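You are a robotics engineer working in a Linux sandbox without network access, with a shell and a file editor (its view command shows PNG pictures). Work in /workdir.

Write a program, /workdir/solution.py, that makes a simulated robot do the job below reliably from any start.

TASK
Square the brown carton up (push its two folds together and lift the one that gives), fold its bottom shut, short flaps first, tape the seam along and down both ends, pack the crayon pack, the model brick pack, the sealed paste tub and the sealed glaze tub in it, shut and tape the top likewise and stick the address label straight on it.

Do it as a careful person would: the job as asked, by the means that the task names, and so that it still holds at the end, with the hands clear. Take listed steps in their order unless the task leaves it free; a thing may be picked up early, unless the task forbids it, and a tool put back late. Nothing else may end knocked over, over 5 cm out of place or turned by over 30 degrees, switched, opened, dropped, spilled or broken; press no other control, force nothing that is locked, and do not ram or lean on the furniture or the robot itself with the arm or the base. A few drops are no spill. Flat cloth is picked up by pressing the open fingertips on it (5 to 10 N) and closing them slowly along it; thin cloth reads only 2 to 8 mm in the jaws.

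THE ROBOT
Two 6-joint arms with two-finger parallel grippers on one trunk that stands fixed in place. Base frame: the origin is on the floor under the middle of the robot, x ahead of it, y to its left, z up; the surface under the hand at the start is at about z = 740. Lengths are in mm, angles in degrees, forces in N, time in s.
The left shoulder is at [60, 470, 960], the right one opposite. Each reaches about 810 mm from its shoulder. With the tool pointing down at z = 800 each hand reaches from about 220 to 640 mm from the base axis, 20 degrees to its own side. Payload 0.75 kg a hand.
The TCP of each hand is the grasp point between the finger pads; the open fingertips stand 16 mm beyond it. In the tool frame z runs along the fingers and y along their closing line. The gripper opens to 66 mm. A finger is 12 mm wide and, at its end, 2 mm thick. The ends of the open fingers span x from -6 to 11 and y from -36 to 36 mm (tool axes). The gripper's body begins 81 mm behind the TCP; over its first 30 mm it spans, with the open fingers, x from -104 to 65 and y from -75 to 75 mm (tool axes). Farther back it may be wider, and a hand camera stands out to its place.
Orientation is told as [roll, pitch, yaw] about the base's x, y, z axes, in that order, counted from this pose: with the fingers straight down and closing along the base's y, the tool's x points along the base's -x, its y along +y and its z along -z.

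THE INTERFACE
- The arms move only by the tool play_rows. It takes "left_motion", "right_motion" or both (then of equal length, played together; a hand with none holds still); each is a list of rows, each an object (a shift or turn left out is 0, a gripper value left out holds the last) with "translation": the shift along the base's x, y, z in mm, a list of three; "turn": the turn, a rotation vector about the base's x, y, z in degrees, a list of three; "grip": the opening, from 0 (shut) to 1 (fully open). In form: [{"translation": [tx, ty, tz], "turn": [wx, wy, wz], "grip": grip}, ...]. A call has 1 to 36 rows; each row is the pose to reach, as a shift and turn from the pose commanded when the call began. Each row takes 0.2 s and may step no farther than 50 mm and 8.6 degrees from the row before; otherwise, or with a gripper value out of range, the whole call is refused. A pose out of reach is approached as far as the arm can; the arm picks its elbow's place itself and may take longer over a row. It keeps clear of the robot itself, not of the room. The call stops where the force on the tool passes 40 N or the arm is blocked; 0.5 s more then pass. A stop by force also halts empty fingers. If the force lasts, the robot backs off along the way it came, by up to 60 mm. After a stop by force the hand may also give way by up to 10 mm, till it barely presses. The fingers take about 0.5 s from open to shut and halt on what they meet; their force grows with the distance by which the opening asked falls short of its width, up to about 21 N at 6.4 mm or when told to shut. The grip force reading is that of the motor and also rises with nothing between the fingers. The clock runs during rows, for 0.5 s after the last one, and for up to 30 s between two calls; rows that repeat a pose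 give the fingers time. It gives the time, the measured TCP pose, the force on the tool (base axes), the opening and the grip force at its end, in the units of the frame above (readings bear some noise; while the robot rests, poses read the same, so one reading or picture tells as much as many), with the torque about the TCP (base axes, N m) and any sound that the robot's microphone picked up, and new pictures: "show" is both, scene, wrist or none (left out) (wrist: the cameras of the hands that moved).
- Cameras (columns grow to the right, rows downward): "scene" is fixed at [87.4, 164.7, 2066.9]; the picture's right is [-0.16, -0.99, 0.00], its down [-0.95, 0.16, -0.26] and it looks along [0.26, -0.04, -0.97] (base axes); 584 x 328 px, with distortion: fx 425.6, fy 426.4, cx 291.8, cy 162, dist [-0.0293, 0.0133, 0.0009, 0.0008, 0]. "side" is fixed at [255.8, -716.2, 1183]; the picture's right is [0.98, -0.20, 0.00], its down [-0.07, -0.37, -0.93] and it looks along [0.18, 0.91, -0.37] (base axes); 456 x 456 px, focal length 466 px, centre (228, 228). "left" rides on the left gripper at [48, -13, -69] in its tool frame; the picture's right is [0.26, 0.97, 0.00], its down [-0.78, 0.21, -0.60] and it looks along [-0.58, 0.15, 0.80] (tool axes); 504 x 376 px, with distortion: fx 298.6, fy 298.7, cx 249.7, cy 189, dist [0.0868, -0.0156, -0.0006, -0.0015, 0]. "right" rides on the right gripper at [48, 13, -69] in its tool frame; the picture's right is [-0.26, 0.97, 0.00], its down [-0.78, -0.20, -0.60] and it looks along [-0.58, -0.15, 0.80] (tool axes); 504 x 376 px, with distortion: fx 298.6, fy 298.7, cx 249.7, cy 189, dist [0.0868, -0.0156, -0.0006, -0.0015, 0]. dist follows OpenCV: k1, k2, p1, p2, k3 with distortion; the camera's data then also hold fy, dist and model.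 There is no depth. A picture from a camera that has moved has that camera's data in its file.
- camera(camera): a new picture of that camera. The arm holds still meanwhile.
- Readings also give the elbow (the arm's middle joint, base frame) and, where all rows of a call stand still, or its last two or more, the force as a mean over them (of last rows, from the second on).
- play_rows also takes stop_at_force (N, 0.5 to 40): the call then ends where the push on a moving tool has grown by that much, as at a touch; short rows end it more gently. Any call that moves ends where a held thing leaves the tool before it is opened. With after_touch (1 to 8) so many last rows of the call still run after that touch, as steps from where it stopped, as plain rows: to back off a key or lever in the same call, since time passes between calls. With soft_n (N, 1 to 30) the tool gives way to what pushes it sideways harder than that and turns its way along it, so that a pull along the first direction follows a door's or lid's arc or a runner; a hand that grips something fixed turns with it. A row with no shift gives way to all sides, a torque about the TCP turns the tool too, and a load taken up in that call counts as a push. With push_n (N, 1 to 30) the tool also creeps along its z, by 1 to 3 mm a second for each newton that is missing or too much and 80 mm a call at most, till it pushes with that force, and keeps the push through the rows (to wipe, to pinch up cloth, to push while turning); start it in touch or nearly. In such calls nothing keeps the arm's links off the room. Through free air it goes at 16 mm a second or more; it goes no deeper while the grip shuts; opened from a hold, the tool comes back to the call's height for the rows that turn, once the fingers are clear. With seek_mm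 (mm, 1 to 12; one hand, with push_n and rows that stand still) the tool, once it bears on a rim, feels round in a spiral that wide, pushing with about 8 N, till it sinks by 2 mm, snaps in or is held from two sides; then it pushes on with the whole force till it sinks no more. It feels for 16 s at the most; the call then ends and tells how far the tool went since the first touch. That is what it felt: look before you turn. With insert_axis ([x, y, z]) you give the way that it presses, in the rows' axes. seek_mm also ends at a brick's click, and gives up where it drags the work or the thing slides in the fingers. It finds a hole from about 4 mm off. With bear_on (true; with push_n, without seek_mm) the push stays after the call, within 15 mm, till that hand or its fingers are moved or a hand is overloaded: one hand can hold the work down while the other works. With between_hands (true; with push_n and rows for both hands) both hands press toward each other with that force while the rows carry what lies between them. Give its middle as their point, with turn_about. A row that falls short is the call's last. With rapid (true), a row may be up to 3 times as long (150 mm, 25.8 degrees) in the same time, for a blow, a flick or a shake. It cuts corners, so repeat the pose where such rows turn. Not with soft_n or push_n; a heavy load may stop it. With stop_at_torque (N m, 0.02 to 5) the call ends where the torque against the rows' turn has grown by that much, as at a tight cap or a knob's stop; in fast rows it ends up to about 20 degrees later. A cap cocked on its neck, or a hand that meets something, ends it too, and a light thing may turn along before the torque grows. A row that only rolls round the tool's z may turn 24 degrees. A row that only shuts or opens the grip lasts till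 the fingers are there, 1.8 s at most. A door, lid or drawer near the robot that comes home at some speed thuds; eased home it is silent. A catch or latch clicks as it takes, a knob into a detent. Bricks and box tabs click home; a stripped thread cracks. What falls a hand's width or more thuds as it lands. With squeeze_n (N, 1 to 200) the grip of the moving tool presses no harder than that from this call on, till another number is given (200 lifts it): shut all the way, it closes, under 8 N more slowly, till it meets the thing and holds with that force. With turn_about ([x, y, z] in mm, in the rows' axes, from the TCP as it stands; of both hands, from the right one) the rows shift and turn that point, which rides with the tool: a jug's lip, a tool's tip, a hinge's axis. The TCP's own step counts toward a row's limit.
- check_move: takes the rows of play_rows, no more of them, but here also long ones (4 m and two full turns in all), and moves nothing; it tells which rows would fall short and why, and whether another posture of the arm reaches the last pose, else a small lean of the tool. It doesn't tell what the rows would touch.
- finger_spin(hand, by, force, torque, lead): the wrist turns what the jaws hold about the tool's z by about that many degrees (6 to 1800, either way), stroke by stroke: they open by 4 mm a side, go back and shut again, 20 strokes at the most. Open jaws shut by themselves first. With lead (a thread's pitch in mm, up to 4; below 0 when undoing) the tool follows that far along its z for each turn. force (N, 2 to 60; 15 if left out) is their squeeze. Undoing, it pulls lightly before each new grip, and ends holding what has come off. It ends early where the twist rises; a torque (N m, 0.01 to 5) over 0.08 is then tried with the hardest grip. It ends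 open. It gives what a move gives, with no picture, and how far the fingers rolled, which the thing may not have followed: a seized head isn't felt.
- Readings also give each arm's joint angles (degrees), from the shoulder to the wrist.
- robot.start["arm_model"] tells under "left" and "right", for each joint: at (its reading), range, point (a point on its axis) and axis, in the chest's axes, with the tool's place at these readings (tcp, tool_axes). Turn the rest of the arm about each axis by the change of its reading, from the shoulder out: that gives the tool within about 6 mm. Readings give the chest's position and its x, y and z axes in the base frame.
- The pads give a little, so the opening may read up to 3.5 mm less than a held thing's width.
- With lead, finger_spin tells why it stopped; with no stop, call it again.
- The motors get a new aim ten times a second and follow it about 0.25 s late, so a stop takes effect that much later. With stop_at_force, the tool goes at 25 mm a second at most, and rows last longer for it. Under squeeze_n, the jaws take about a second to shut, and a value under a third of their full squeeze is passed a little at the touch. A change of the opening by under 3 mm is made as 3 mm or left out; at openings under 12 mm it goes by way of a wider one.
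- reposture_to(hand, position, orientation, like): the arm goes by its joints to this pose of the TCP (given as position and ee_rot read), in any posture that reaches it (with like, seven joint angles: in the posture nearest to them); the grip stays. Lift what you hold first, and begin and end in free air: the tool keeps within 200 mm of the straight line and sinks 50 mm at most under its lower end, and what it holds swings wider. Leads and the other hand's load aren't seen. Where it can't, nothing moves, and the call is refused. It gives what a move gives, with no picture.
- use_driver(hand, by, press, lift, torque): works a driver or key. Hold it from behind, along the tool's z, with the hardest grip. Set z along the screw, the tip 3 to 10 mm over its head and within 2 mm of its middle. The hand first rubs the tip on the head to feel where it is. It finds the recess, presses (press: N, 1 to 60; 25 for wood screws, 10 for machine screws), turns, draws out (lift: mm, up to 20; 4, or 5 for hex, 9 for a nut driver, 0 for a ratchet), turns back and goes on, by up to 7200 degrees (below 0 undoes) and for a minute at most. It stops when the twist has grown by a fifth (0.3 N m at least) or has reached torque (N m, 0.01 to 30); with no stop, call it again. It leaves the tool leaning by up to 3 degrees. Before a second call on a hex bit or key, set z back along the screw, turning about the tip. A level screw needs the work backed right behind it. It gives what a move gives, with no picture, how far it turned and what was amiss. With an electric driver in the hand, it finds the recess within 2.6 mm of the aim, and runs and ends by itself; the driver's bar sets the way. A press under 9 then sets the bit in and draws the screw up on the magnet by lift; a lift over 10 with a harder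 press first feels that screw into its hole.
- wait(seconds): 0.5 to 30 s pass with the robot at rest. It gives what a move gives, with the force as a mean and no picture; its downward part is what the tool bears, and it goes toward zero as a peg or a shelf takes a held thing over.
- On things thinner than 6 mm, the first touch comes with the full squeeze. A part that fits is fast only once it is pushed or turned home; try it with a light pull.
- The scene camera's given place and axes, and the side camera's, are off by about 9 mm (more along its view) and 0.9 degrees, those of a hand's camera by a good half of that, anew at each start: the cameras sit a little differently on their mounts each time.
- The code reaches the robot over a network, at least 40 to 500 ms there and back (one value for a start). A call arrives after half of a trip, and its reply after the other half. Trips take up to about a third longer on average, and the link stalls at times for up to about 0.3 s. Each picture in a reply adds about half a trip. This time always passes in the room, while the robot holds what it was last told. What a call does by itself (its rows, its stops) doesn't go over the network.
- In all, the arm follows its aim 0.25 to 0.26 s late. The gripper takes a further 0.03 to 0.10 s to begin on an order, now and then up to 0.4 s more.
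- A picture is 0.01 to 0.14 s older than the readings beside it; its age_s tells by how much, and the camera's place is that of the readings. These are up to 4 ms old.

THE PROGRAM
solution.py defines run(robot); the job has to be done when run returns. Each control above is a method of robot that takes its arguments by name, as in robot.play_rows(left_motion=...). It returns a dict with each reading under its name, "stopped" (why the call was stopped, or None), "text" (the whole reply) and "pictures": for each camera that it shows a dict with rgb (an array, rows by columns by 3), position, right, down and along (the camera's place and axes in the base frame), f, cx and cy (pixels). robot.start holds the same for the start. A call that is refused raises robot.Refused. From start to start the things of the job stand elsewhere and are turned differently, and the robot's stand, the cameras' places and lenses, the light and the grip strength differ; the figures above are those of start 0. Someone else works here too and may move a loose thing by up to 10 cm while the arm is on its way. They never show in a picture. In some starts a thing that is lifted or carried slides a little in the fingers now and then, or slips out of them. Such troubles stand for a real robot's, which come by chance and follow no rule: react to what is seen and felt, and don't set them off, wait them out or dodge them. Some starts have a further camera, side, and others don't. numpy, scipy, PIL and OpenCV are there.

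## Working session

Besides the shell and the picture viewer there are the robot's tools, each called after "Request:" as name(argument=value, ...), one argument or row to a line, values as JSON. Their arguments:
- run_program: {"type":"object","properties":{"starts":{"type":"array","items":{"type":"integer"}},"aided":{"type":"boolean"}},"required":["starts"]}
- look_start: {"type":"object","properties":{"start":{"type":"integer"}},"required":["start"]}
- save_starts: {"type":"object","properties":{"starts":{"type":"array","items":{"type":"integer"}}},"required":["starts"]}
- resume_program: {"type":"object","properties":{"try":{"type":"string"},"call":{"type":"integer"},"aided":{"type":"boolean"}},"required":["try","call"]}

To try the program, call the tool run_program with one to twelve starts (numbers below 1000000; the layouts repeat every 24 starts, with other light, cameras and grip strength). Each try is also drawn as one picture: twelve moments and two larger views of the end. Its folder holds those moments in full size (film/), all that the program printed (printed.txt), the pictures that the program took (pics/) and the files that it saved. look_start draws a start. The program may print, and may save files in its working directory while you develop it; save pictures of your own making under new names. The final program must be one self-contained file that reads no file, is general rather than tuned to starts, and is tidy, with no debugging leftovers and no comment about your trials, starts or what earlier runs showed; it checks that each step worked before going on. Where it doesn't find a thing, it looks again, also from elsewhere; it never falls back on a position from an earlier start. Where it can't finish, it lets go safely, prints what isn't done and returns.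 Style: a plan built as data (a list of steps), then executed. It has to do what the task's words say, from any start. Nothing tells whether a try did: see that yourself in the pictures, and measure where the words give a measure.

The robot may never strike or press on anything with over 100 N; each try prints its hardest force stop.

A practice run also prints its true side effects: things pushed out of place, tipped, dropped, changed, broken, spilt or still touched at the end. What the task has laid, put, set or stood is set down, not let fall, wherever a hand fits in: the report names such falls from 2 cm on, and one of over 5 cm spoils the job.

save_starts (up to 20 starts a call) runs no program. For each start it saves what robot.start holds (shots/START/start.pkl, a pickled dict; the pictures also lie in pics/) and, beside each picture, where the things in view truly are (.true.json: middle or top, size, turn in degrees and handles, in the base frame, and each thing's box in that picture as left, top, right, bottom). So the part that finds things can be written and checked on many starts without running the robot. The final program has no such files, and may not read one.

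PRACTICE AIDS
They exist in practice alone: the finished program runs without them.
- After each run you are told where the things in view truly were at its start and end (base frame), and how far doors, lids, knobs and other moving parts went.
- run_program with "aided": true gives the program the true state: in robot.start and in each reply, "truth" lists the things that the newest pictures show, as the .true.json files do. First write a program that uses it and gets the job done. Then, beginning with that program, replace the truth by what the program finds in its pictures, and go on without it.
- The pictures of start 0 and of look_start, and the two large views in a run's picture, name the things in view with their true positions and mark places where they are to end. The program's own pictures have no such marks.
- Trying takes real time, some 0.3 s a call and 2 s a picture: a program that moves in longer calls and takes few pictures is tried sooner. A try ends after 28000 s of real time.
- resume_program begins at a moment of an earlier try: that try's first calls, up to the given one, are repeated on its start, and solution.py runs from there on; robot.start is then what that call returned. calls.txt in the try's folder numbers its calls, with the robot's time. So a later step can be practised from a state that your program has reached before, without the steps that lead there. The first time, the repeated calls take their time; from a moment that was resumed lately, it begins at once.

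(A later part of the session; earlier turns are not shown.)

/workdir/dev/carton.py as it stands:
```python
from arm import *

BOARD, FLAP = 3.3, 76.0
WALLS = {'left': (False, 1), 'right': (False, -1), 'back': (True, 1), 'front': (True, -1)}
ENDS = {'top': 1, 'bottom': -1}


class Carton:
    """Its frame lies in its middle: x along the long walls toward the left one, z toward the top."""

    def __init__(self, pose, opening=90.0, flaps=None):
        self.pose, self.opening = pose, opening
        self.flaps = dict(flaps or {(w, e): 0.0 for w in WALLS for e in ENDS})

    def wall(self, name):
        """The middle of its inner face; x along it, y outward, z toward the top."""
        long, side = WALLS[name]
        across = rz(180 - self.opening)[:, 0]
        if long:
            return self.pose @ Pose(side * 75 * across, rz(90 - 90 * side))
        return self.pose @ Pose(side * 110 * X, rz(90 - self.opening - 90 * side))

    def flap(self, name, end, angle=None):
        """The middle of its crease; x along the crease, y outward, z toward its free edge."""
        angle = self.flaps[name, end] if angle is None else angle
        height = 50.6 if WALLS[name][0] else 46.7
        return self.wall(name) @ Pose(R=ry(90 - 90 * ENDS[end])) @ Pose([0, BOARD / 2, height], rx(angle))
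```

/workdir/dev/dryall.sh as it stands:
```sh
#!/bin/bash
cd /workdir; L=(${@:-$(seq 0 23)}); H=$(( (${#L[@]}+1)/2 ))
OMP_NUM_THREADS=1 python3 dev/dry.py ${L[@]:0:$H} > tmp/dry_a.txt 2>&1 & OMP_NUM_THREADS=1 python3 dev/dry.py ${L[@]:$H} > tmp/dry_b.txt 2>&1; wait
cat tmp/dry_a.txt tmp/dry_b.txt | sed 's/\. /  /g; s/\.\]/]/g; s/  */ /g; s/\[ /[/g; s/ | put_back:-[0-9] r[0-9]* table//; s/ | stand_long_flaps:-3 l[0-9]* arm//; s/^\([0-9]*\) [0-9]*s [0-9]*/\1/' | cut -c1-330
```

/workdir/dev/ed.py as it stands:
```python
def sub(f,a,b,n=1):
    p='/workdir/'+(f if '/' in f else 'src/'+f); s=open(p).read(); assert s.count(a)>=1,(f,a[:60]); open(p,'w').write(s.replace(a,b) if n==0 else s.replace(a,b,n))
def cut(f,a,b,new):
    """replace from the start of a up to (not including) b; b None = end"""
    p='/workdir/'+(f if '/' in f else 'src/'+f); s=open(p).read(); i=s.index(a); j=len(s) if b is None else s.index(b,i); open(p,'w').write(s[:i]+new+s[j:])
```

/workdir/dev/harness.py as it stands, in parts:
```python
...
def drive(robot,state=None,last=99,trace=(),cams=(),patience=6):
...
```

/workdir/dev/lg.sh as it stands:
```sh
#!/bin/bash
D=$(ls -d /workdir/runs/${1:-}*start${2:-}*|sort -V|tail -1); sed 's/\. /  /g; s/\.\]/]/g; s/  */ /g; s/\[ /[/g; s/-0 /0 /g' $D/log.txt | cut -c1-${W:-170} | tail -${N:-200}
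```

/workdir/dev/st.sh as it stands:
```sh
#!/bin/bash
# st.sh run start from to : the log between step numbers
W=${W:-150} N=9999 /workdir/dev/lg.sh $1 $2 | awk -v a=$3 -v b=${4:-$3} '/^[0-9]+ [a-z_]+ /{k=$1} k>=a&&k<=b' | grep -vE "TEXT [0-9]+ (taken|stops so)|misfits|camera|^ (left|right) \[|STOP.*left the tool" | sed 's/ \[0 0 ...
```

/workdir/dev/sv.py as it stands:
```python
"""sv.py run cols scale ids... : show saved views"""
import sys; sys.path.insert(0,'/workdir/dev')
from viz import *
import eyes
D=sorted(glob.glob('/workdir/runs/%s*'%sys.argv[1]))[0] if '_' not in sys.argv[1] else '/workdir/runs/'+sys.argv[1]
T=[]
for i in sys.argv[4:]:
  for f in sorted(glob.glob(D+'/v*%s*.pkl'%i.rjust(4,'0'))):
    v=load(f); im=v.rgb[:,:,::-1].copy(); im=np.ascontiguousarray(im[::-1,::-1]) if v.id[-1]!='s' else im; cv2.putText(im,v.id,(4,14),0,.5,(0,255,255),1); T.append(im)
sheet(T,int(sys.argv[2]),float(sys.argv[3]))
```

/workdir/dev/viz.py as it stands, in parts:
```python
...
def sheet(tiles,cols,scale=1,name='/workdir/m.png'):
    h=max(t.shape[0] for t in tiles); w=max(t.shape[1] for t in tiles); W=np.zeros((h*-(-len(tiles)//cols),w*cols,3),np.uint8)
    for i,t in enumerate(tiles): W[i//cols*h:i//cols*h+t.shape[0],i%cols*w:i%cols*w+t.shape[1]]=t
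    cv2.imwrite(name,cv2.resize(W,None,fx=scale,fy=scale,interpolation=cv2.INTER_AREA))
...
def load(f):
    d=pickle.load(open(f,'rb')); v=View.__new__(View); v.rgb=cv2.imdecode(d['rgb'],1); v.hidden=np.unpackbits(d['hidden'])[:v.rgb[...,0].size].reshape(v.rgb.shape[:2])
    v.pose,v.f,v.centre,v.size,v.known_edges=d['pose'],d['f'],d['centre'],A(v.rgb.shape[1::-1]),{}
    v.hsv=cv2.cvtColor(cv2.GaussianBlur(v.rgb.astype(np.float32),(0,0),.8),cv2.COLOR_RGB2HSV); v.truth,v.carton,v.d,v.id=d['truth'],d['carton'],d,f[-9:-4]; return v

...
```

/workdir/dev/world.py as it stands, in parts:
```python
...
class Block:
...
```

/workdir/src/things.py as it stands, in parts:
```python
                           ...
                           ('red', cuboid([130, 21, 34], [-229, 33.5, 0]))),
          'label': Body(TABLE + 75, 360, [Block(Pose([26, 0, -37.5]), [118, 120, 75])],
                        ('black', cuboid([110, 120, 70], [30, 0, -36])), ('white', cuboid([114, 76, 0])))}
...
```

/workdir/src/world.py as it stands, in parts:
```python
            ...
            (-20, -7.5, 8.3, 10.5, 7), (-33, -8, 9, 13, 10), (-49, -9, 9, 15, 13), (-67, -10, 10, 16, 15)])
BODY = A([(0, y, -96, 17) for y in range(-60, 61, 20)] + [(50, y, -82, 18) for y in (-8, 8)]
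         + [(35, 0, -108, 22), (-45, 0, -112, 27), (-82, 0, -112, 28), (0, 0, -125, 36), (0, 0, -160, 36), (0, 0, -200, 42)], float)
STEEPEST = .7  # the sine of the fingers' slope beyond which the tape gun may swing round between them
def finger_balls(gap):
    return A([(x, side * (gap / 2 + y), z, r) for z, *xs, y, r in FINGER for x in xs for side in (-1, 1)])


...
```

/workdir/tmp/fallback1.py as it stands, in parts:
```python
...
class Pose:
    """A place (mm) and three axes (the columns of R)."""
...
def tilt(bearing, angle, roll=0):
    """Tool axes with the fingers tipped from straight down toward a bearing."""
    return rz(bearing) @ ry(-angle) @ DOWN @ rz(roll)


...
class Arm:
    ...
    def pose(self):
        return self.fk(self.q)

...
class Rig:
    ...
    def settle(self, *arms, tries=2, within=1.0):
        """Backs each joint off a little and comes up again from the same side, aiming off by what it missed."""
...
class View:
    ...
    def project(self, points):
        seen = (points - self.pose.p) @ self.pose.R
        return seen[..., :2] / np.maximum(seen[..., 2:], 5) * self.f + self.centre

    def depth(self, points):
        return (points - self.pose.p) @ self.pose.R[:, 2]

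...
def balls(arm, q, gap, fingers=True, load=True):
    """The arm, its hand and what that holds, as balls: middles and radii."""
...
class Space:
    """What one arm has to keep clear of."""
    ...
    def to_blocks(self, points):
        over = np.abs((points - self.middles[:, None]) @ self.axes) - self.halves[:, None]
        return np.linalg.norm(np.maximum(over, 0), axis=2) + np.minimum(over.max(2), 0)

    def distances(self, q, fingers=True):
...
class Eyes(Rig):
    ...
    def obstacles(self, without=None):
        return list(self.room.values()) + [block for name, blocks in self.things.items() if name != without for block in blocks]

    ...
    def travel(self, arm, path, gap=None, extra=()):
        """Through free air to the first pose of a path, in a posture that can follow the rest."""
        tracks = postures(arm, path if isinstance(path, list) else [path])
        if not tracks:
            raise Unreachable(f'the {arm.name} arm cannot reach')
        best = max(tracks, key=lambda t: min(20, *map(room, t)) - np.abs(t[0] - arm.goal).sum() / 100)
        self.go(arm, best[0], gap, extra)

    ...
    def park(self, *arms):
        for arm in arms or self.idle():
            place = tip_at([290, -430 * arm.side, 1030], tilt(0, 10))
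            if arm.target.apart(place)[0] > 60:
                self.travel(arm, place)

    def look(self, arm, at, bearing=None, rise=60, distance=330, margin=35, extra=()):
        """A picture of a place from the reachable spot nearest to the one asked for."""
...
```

View /workdir/m.png

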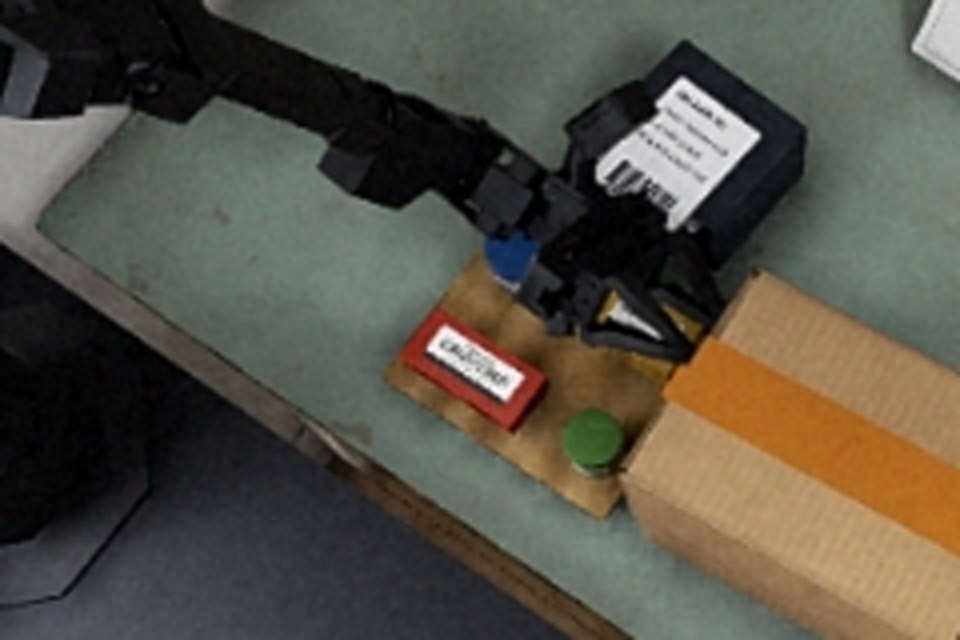

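```bash
cd /workdir; sed -n 1,75p src/sight.py; ls runs/*/side*.png 2>/dev/null | wc -l; ls -d runs/* | wc -l
```

```text
from carton import *

# ---------------------------------------------------------------- pictures, and shapes fitted to their edges

# Ranges of hue, saturation and brightness, and the mix of red, green and blue that falls where the tint ends.
TINTS = {'card': ((15, 42), (.27, 1), (30, 255), (1.1, -.5, -.6)),
         'orange': ((18, 39), (.7, 1), (60, 255), (1, 0, -1)),
         'red': ((-15, 14), (.55, 1), (45, 255), (1, -1.3, .3)),
         'yellow': ((38, 56), (.6, 1), (70, 255), (0, 1, -1)),
         'blue': ((200, 232), (.55, 1), (45, 255), (-1, 0, 1)),
         'green': ((80, 130), (.42, 1), (35, 255), (-.8, 1.2, -.4)),
         'white': ((-30, 330), (0, .2), (150, 255), (0, .3, .4)),
         'black': ((-30, 330), (0, 1), (0, 62), (-.3, -.4, -.3))}
SLOPES = 16


class View:
    """A picture freed of its lens's distortion; pose holds the camera's right, down and along."""

    def __init__(self, picture, pose):
        self.pose = pose
        self.f, self.centre = A([picture['f'], picture.get('fy', picture['f'])]), A([picture['cx'], picture['cy']])
        K = A([[self.f[0], 0, self.centre[0]], [0, self.f[1], self.centre[1]], [0, 0, 1]])
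        self.size = A(picture['rgb'].shape[1::-1])
        maps = cv2.initUndistortRectifyMap(K, A(picture.get('dist', np.zeros(5)), float), None, K, tuple(self.size), cv2.CV_32FC1)
        self.rgb = cv2.remap(np.ascontiguousarray(picture['rgb']), *maps, cv2.INTER_CUBIC, borderMode=cv2.BORDER_REPLICATE)
        self.hsv = cv2.cvtColor(cv2.GaussianBlur(self.rgb.astype(np.float32), (0, 0), .8), cv2.COLOR_RGB2HSV)
        self.hidden = np.any([(m < 9) | (m > n - 4) for m, n in zip(maps, self.size)], 0).astype(np.uint8)

    def project(self, points):
        seen = (points - self.pose.p) @ self.pose.R
        return seen[..., :2] / np.maximum(seen[..., 2:], 5) * self.f + self.centre

    def depth(self, points):
        return (points - self.pose.p) @ self.pose.R[:, 2]

    def on_level(self, pixels, z):
        rays = np.insert((pixels - self.centre) / self.f, 2, 1, axis=-1) @ self.pose.R.T
        return self.pose.p + rays * ((z - self.pose.p[2]) / np.minimum(rays[..., 2:], -1e-3))

    def sample(self, image, pixels):
        at = np.clip(np.rint(pixels), 0, self.size - 1).astype(int)
        return image[at[..., 1], at[..., 0]]

    def shows(self, points):
        pixels = self.project(points)
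        inside = ((pixels > 3) & (pixels < self.size - 4)).all(-1)
        return inside & (self.depth(points) > 20) & (self.sample(self.hidden, pixels) == 0)

    def hide_hull(self, points):
        hull = cv2.convexHull(np.clip(self.project(points), -4000, 4000).astype(np.int32))
        cv2.fillConvexPoly(self.hidden, hull, 1)
        cv2.polylines(self.hidden, [hull], True, 1, 7)

    def hide_balls(self, middles, radii):
        for (u, v), depth, radius in zip(self.project(middles), self.depth(middles), radii):
            if depth > radius + 20:
                cv2.circle(self.hidden, (int(u), int(v)), int(radius * self.f[0] / depth + 3), 1, -1)

    def tinted(self, tint):
        shades = (self.hsv[..., 0] + 30) % 360 - 30, self.hsv[..., 1], self.hsv[..., 2]
        return np.all([(low <= s) & (s <= high + 1e-3) for s, (low, high) in zip(shades, TINTS[tint])], 0)

    @lru_cache(8)
    def edges(self, tint):
        return Edges(self, tint)


class Edges:
    """The points where a tint ends, with a table of the nearest one for each pixel and direction."""

    def __init__(self, view, tint):
        self.view = view
        signal = cv2.GaussianBlur(view.rgb.astype(np.float32) @ A(TINTS[tint][3], np.float32), (0, 0), 1)
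        gx, gy = (cv2.Scharr(signal, -1, *d) / -32 for d in ((1, 0), (0, 1)))
0
138
```

```bash
cd /workdir; cat > solution.py <<'E'
import sys; sys.path.insert(0,'/workdir/dev')
from harness import *
def run(robot):
    b=drive(robot,'/workdir/runs/110_start229/s02_83.pkl',1)
    b.park()
    for k,(R,gap) in enumerate([(tilt(90,80,r),50) for r in (0,45,90,135,180,-135,-90,-45)]+[(tilt(0,20,r),50) for r in (0,90,180,-90)]):
        P=Pose([430,-40,1000],R)@Pose([0,0,60])
        try:
            b.travel(b.R,P,gap); b.settle(b.R)
            at=b.R.pose([0,0,-90])
            if k<8: b.look(b.L,at,150,80,290,margin=20)
            else: b.look(b.L,at,90,25,300,margin=20)
        except Failed as e: print(k,e)
E
```

```text
(no output)
```

Request:
resume_program(
  try="110_start229",
  call=83,
  aided=true,
)

```text
start 229: the program ran to its end; ended at 343 s after 87 calls; force stops 0; side effects: none; picture: runs/111_start229/film.png
truly, at the start (base frame, mm): crayon pack middle [298.0, 272.0, 758.0], turned -89.0 degrees; brown carton inside top [304.0, -44.0, 818.0], turned -65.0 degrees; model brick pack middle [389.0, 183.0, 765.0], turned -89.0 degrees; sealed paste tub middle [388.0, 293.0, 768.0], turned -89.0 degrees; sealed glaze tub middle [300.0, 164.0, 767.0], turned -89.0 degrees; address label middle [494.0, 231.0, 815.0], turned -96.0 degrees; brown carton left wall middle [330.0, 7.0, 748.0], turned to 2.0 degrees (shut 90.0, open 0.0); order parts board middle [344.0, 232.0, 744.0], turned -89.0 degrees; brown carton left bottom flap middle [253.0, -29.0, 748.0], turned to 0.0 degrees (shut 90.0, open 0.0); brown carton front bottom flap middle [264.0, -62.0, 742.0], turned to 0.0 degrees (shut 90.0, open 0.0); brown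 carton left top flap middle [407.0, 42.0, 748.0], turned to 0.0 degrees (shut 90.0, open 0.0); brown carton back wall middle [408.0, -161.0, 751.0], turned to 178.0 degrees (shut 90.0, open 0.0); brown carton front top flap middle [426.0, 12.0, 742.0], turned to 0.0 degrees (shut 90.0, open 0.0); label feeder middle [520.0, 228.0, 777.0], turned -96.0 degrees; brown carton back bottom flap middle [327.0, -198.0, 751.0], turned to 0.0 degrees (shut 90.0, open 0.0); brown carton back top flap middle [488.0, -124.0, 751.0], turned to 0.0 degrees (shut 90.0, open 0.0)
truly, at the end (base frame, mm): crayon pack middle [298.0, 272.0, 758.0], turned -89.0 degrees; brown carton inside top [304.0, -44.0, 818.0], turned -65.0 degrees; model brick pack middle [389.0, 183.0, 765.0], turned -89.0 degrees; sealed paste tub middle [388.0, 293.0, 768.0], turned -89.0 degrees; sealed glaze tub middle [300.0, 164.0, 767.0], turned -89.0 degrees; address label middle [494.0, 231.0, 815.0], turned -96.0 degrees; brown carton front top flap middle [426.0, 12.0, 742.0], turned to 0.0 degrees (shut 90.0, open 0.0); brown carton back top flap middle [488.0, -124.0, 751.0], turned to 0.0 degrees (shut 90.0, open 0.0); brown carton left top flap middle [407.0, 42.0, 748.0], turned to 0.0 degrees (shut 90.0, open 0.0); brown carton back wall middle [408.0, -161.0, 751.0], turned to 178.0 degrees (shut 90.0, open 0.0); brown carton right top flap middle [499.0, -158.0, 744.0], turned to -0.0 degrees (shut 90.0, open 0.0); brown carton left wall middle [330.0, 7.0, 748.0], turned to 2.0 degrees (shut 90.0, open 0.0); brown carton right wall middle [422.0, -193.0, 744.0], turned to 2.0 degrees (shut 90.0, open 0.0); brown carton front bottom flap middle [264.0, -62.0, 742.0], turned to 0.0 degrees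 (shut 90.0, open 0.0); brown carton back bottom flap middle [327.0, -198.0, 751.0], turned to 0.0 degrees (shut 90.0, open 0.0); brown carton left bottom flap middle [253.0, -29.0, 748.0], turned to 0.0 degrees (shut 90.0, open 0.0)
truly, parts that move: brown carton left wall turns from 90 (shut) to 0 (open) degrees: 2 at the start, 2 to 2 on the way, 2 at the end; brown carton left bottom flap turns from 90 (shut) to 0 (open) degrees: 0 at the start, 0 to 0 on the way, 0 at the end; brown carton front bottom flap turns from 90 (shut) to 0 (open) degrees: 0 at the start, 0 to 0 on the way, 0 at the end; brown carton left top flap turns from 90 (shut) to 0 (open) degrees: 0 at the start, 0 to 0 on the way, 0 at the end; brown carton back wall turns from 90 (shut) to 0 (open) degrees: 178 at the start, 178 to 178 on the way, 178 at the end; brown carton front top flap turns from 90 (shut) to 0 (open) degrees: 0 at the start, 0 to 0 on the way, 0 at the end; brown carton back bottom flap turns from 90 (shut) to 0 (open) degrees: 0 at the start, 0 to 0 on the way, 0 at the end; brown carton back top flap turns from 90 (shut) to 0 (open) degrees: 0 at the start, 0 to 0 on the way, 0 at the end
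```

```bash
cd /workdir; cat runs/111_start229/printed.txt; cat > tmp/a2.py <<'E'
import sys; sys.path.insert(0,'/workdir/dev')
from harness import *
import world
T=[]
for f in sorted(glob.glob('runs/111_start229/v*l.pkl')):
    v=load(f); P,gap=v.d['R']; k=2
    im=np.clip((v.rgb[:,:,::-1]/255.)**.5*255,0,255).astype(np.uint8); im=cv2.resize(im,None,fx=k,fy=k,interpolation=cv2.INTER_CUBIC)
    for b in world.BODY:
        c=P(b[:3]); u=(v.project(c)+.5)*k; cv2.circle(im,tuple(map(int,u)),int(b[3]*v.f[0]*k/v.depth(c)),(0,255,0),1)
    u=(v.project(P([0,0,-90]))*k).astype(int); im=cv2.copyMakeBorder(im,300,300,300,300,0)[u[1]+300-240:u[1]+300+240,u[0]+300-260:u[0]+300+260].copy()
    cv2.putText(im,v.id+' '+str((P.inv()(v.pose.p)).round()),(4,14),0,.5,(0,255,255),1); T.append(im)
sheet(T,3,1)
E
python3 tmp/a2.py
```

```text
(no output)
```

View /workdir/m.png

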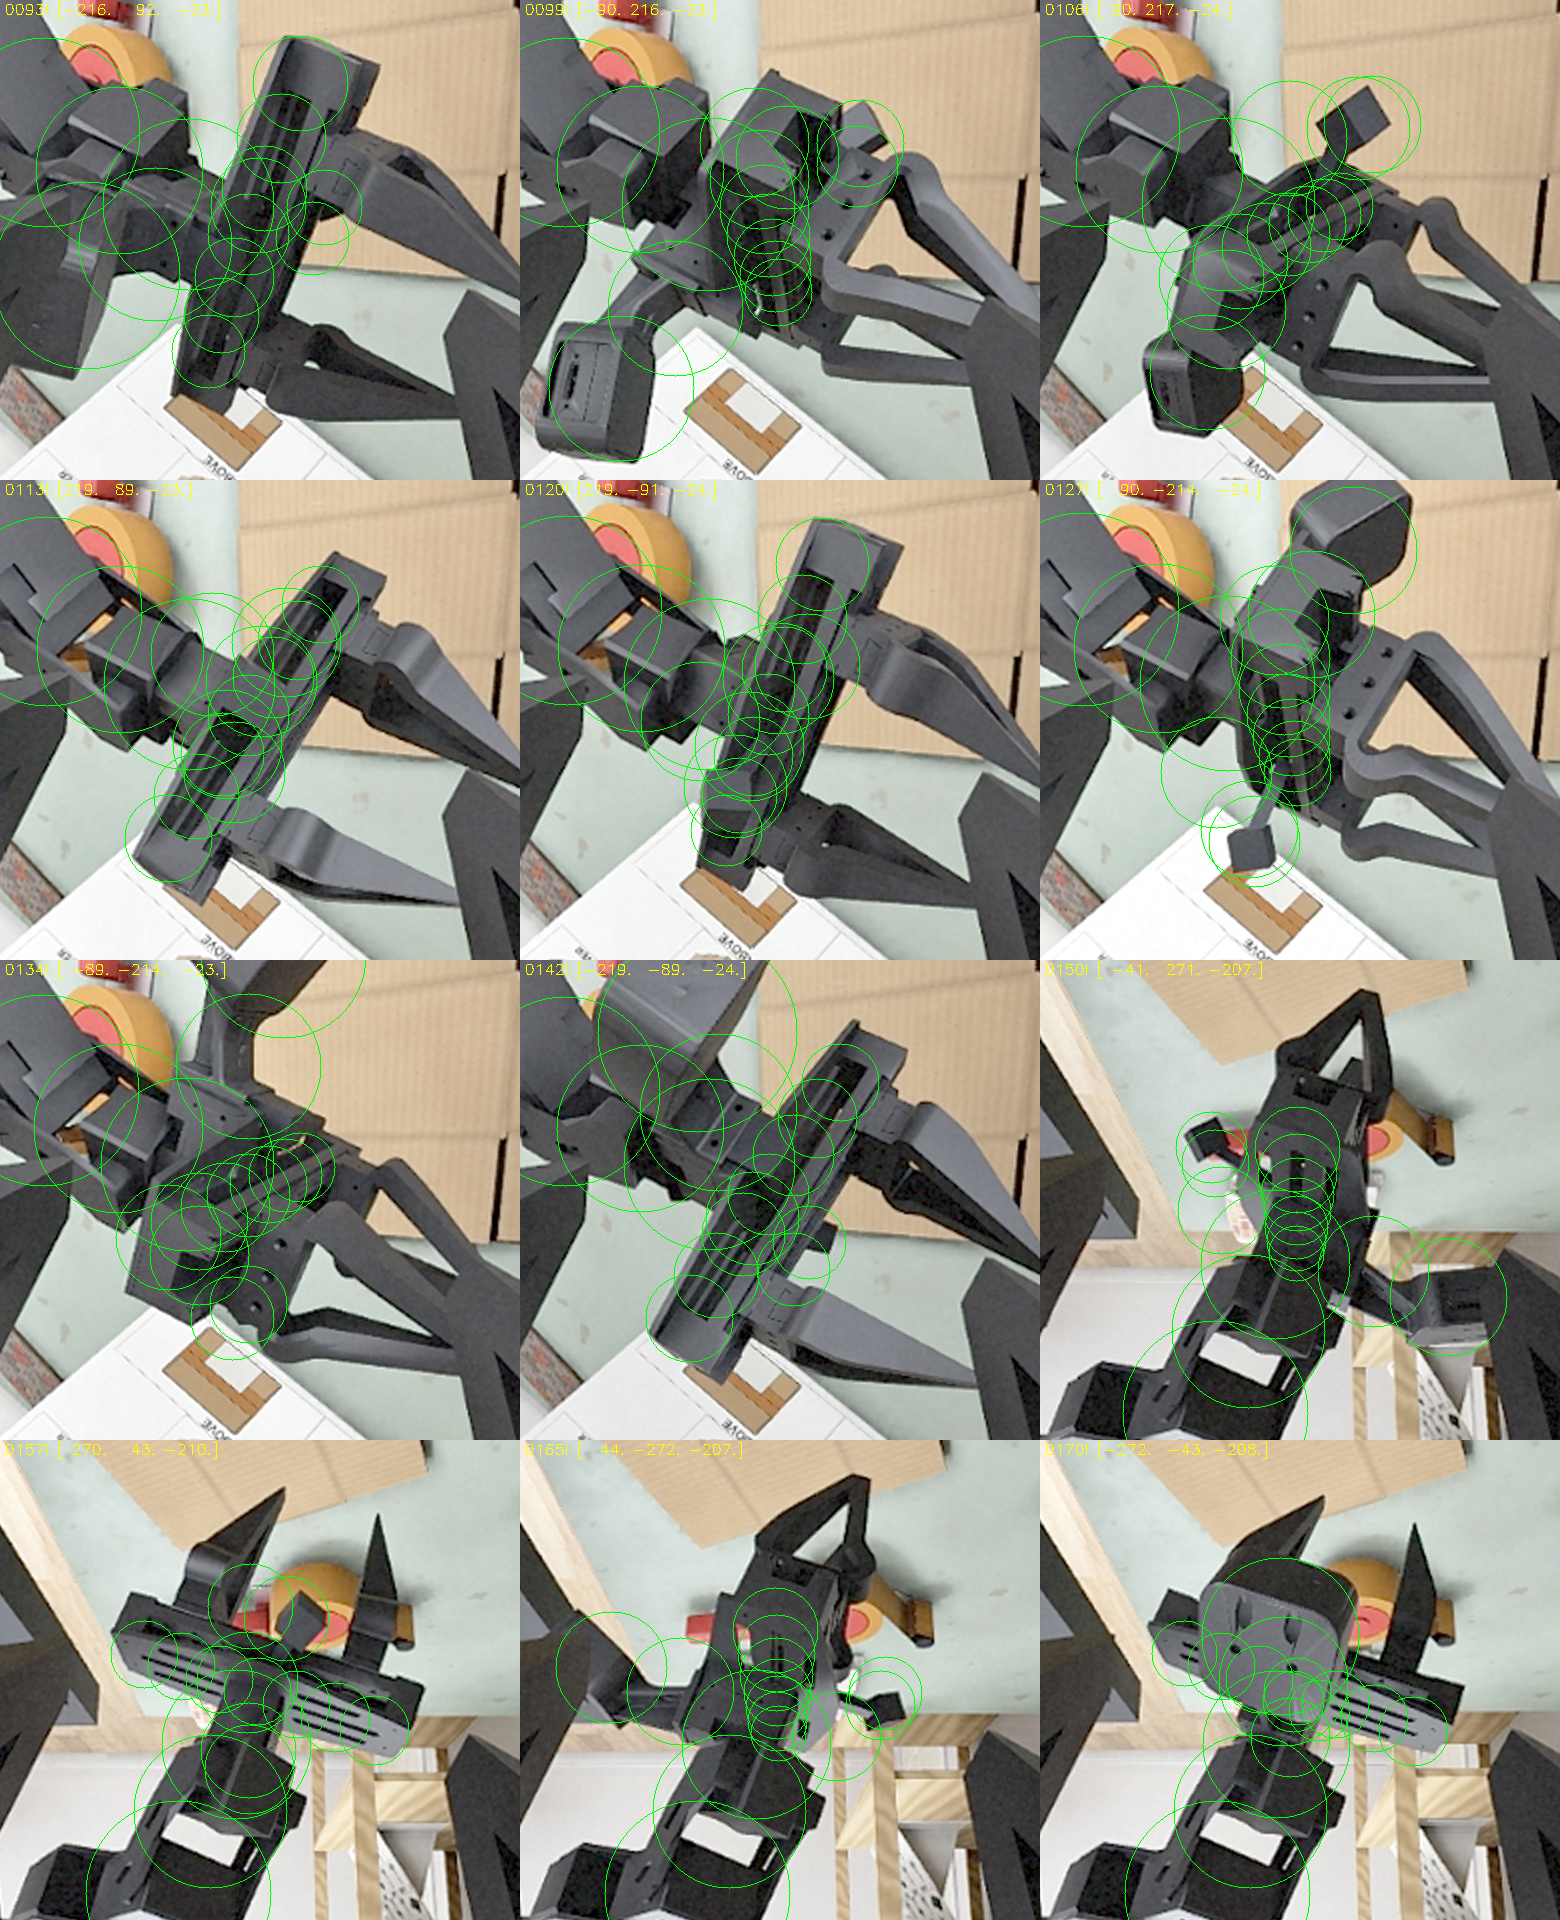

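```bash
cd /workdir; cat > tmp/a2.py <<'E'
import sys; sys.path.insert(0,'/workdir/dev')
from harness import *
import world
T=[]
B=[Block(Pose([0,0,-92.5]),[40,150,29]),Block(Pose([-84,0,-112]),[34,44,34])]
for f in [sorted(glob.glob('runs/111_start229/v*l.pkl'))[i] for i in (0,1,2,4,5,9)]:
    v=load(f); P,gap=v.d['R']; k=3
    im=np.clip((v.rgb[:,:,::-1]/255.)**.45*255,0,255).astype(np.uint8); im=cv2.resize(im,None,fx=k,fy=k,interpolation=cv2.INTER_CUBIC)
    for b in B:
        c=b.corners; u=((v.project(P(c))+.5)*k).astype(int)
        for i in range(8):
            for bit in (1,2,4):
                if not i&bit: cv2.line(im,tuple(map(int,u[i])),tuple(map(int,u[i|bit])),(0,255,0),1)
    for b in world.finger_balls(gap)[-8:]:
        c=P(b[:3]); u=(v.project(c)+.5)*k; cv2.circle(im,tuple(map(int,u)),int(b[3]*v.f[0]*k/v.depth(c)),(0,255,255),1)
    u=(v.project(P([-10,0,-90]))*k).astype(int); im=cv2.copyMakeBorder(im,400,400,400,400,0)[u[1]+400-340:u[1]+400+340,u[0]+400-270:u[0]+400+270].copy()
    cv2.putText(im,v.id+' '+str((P.inv()(v.pose.p)).round()),(4,14),0,.5,(0,255,255),1); T.append(im)
sheet(T,3,.9)
E
python3 tmp/a2.py
```

```text
(no output)
```

View /workdir/m.png

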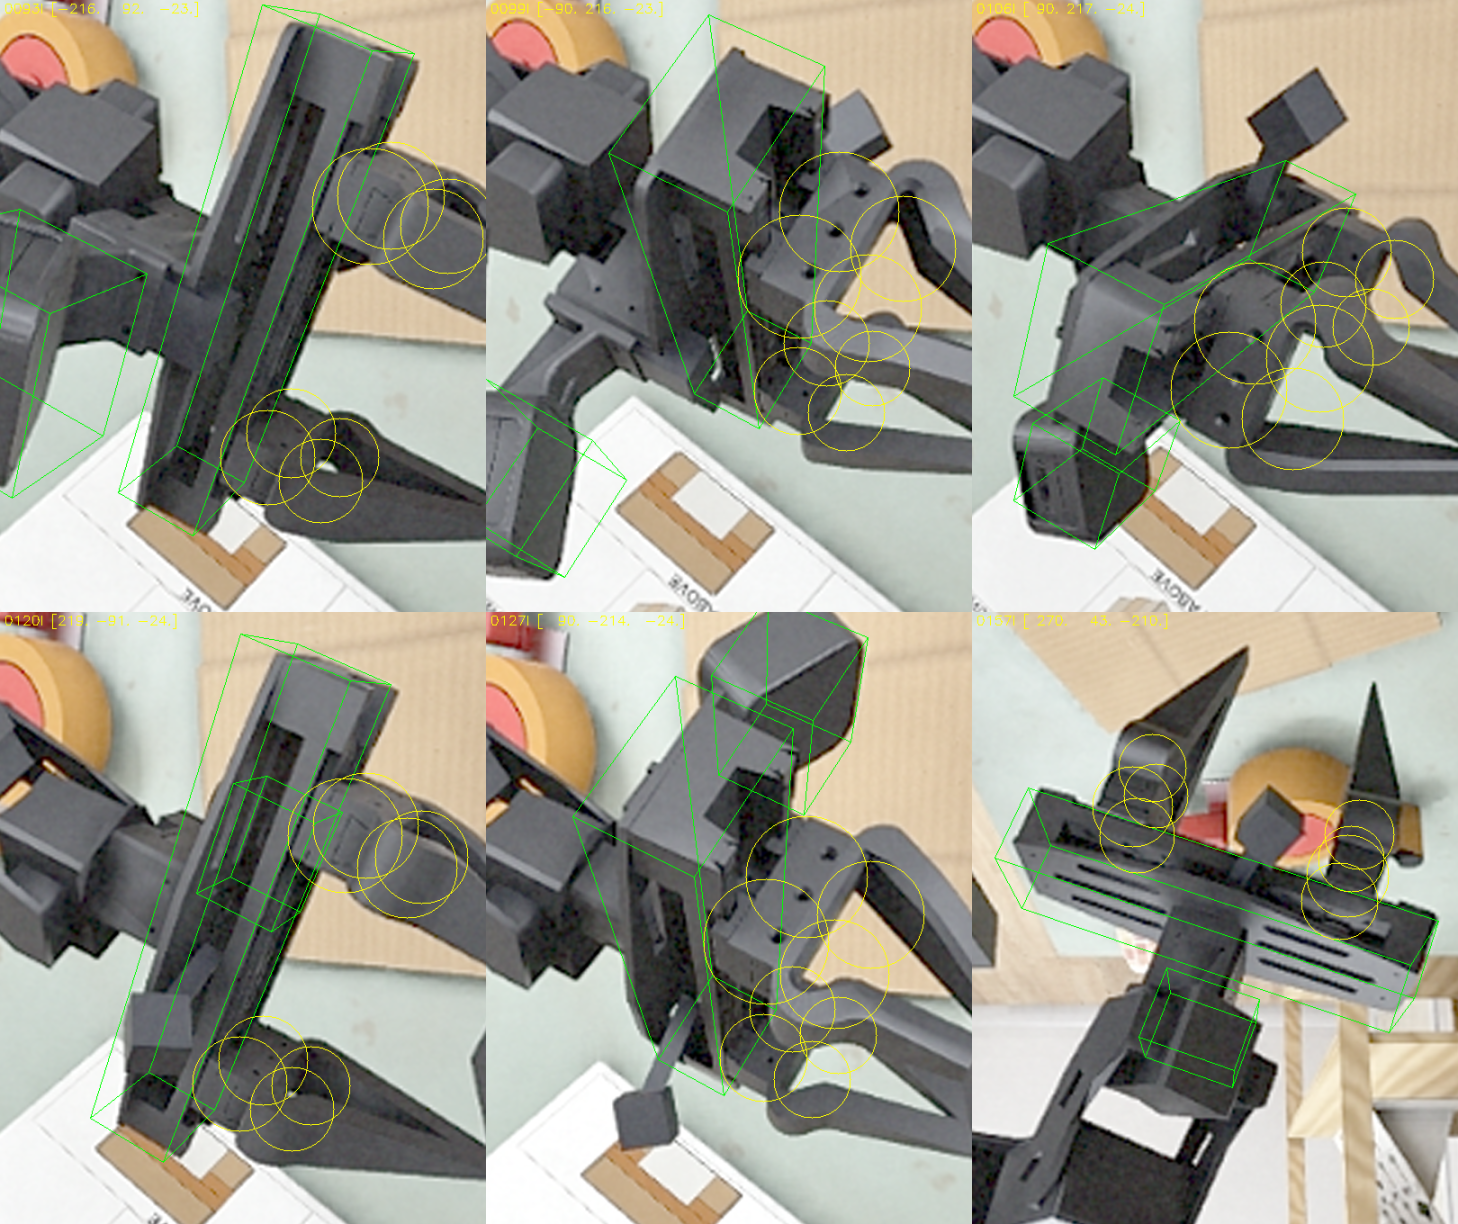

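```bash
cd /workdir; W=200 dev/st.sh 110 234 1 3 | head -30; cat > tmp/a1.py <<'E'
import sys; sys.path.insert(0,'/workdir/dev')
from harness import *
import glob
for run,calls in (('110_start234',range(136,147)),):
    b=pickle.load(open(glob.glob(f'runs/{run}/s03_*.pkl')[0],'rb'))
    print(run,b.places['tape gun'].p,b.places['tape gun'].R[:,0])
    T=np.loadtxt(f'runs/{run}/track.txt')
    names=list(b.room)+[n for n,bl in b.things.items() for _ in bl]
    for r in T:
        if r[0] in calls and r[1]>0:
            q=r[3:9]; sp=Space(b.R,b.obstacles(),gap=66); d=sp.distances(q,False); k=np.argsort(d)[:3]
            pts,rad=balls(b.R,q,66,False); D=sp.to_blocks(pts)-rad; i=D[k[0]].argmin()
            print(r[0],q.round(),r[9:15].round(1),[(names[j],d[j].round()) for j in k],i,pts[i].round(),b.R.fk(q).p.round())
E
python3 tmp/a1.py; python3 dev/sv.py 110_start234 2 1.5 0149s 0210s
```

```text
1 survey @75 212MB 12s
 find model brick pack 92 [336 382 765] e
 find tape gun 103 [568 -480 769] e
2 line_up @103 212MB 20s
 carton 0106l [433 -97 746] 80 open 2 [0 0 0 0] share 0.96/546 e 0
 carton 0132l [476 -98 746] 90 open 2 [0 0 0 0] share 0.95/556 e 0
3 open_up @137 212MB 29s
 STOP 146 stopped in row 5 (right hand): the force on the tool passed its limit at 40 N (the readings are from after the stop); the commanded pose is now the me
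FAILED @148 Stopped('stopped in row 5 (right hand): the force on the tool passed its limit at 40 N (the readings are from after the stop); the commanded pose is now the measured one') open_up:156 do:8
None recover @149 212MB 29s
 carton 0161l [476 -98 746] 90 open 2 [0 0 0 0] share 0.95/556 e 0
2 line_up @166 212MB 30s
 carton 0169l [477 -98 746] 90 open 2 [0 0 0 0] share 0.94/548 e 0
 carton 0194l [483 -122 746] 89 open 2 [0 0 0 0] share 0.95/558 e 0
3 open_up @199 212MB 37s
 OFF 206 right [5 6 13] [12 22 137 98 31 -58]
 STOP 207 stopped in row 4 (right hand): the force on the tool passed its limit at 42 N (the readings are from after the stop); the commanded pose is now the me
FAILED @209 Stopped('stopped in row 4 (right hand): the force on the tool passed its limit at 42 N (the readings are from after the stop); the commanded pose is now the measured one') open_up:156 do:8
None recover @210 212MB 37s
 carton 0222l [482 -122 746] 89 open 2 [0 0 0 0] share 0.96/565 e 0
2 line_up @227 212MB 38s
 carton 0230l [482 -122 746] 89 open 2 [0 0 0 0] share 0.95/556 e 0
3 open_up @234 212MB 40s
 OFF 241 right [5 6 13] [12 22 137 98 31 -58]
 STOP 242 stopped in row 4 (right hand): the force on the tool passed its limit at 43 N (the readings are from after the stop); the commanded pose is now the me
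FAILED @244 Stopped('stopped in row 4 (right hand): the force on the tool passed its limit at 43 N (the readings are from after the stop); the commanded pose is now the measured one') open_up:156 do:8
110_start234 [ 567.6 -480.5  769. ] [ 0.9 -0.4  0. ]
138.0 [ 16.   5. 134.  69.  31. -21.] [ 0.2 -0.1 -0.2  0.  -0.1 -0.1] [('tape gun', np.float64(104.0)), ('tape gun', np.float64(129.0)), ('tape gun', np.float64(129.0))] 0 [ 342. -376.  906.] [ 387. -278.  871.]
143.0 [ 16.  20. 136.  96.  30. -52.] [ 0.1 -0.1  0.2  0.2 -0.2 -0.4] [('tape gun', np.float64(32.0)), ('tape gun', np.float64(56.0)), ('tape gun', np.float64(56.0))] 0 [ 342. -376.  831.] [ 387. -278.  796.]
144.0 [ 16.  22. 136. 100.  30. -57.] [ 0.1 -0.9  0.   0.6  0.2 -0.2] [('tape gun', np.float64(20.0)), ('tape gun', np.float64(44.0)), ('tape gun', np.float64(44.0))] 0 [ 342. -374.  818.] [ 387. -276.  783.]
145.0 [ 16.  22. 136. 100.  30. -57.] [ 0.2 -0.8 -0.  -0.1  0.1 -0.6] [('tape gun', np.float64(20.0)), ('tape gun', np.float64(44.0)), ('tape gun', np.float64(44.0))] 0 [ 342. -374.  818.] [ 387. -276.  783.]
```

```bash
cd /workdir; cp -r src tmp/src_before_rail; python3 - <<'E'
import sys; sys.path.insert(0,'dev')
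from ed import *
sub('world.py',"""BODY = A([(0, y, -96, 17) for y in range(-60, 61, 20)] + [(50, y, -82, 18) for y in (-8, 8)]
         + [(35, 0, -108, 22), (-45, 0, -112, 27), (-82, 0, -112, 28), (0, 0, -125, 36), (0, 0, -160, 36), (0, 0, -200, 42)], float)""",
"""BODY = A([(0, y, -90, 20) for y in range(-50, 51, 20)] + [(x, y, z, 7) for x in (-13, 13) for y in (-70, 70) for z in (-82, -97)]
         + [(50, y, -82, 18) for y in (-8, 8)] + [(-84, y, -116, 26) for y in (-7, 7)]
         + [(35, 0, -108, 22), (-45, 0, -112, 27), (0, 0, -125, 36), (0, 0, -160, 36), (0, 0, -200, 42)], float)""")
sub('things.py',"[Block(Pose([26, 0, -37.5]), [118, 120, 75])],","[Block(Pose([26, 0, -37.5]), [118, 120, 75]), Block(Pose(), [114, 76, 2])],")
E
cat tmp/dry_a.txt tmp/dry_b.txt > tmp/dry_old.txt; time dev/dryall.sh 13 17 18 16
```

```text
13 [483 -26 -1] 7 | [483 -26 0] 7 | [420 -54] 10 | [415 -127 113] 8 | put_back:-59 r395 tilt | [350 -6 95] -0 | turn_over:-4 l455 label | [419 -130 113] 6 | peel_label:2 l546 bench
17 [483 -11 -1] 7 | [483 -11 0] 7 | [420 -54] 10 | [415 -127 113] 8 | put_back:-59 r395 tilt | [365 -2 95] 3 | turn_over:2 l455 paste tub | [419 -130 113] 6
18 [483 -25 -1] 7 | [483 -25 0] 7 | [420 -54] 10 | [419 -116 114] 8 | put_back:-59 r395 tilt | [345 -6 96] 9 | [419 -130 113] 6
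16 [483 38 -1] 7 | [483 38 0] 7 | [420 -54] 10 | [412 -115 115] 6 | put_back:-59 r395 tilt | [370 0 94] 3 | turn_over:2 r455 tape gun | [416 -122 113] 4
real	2m4.250s
user	3m53.239s
sys	0m0.189s
```

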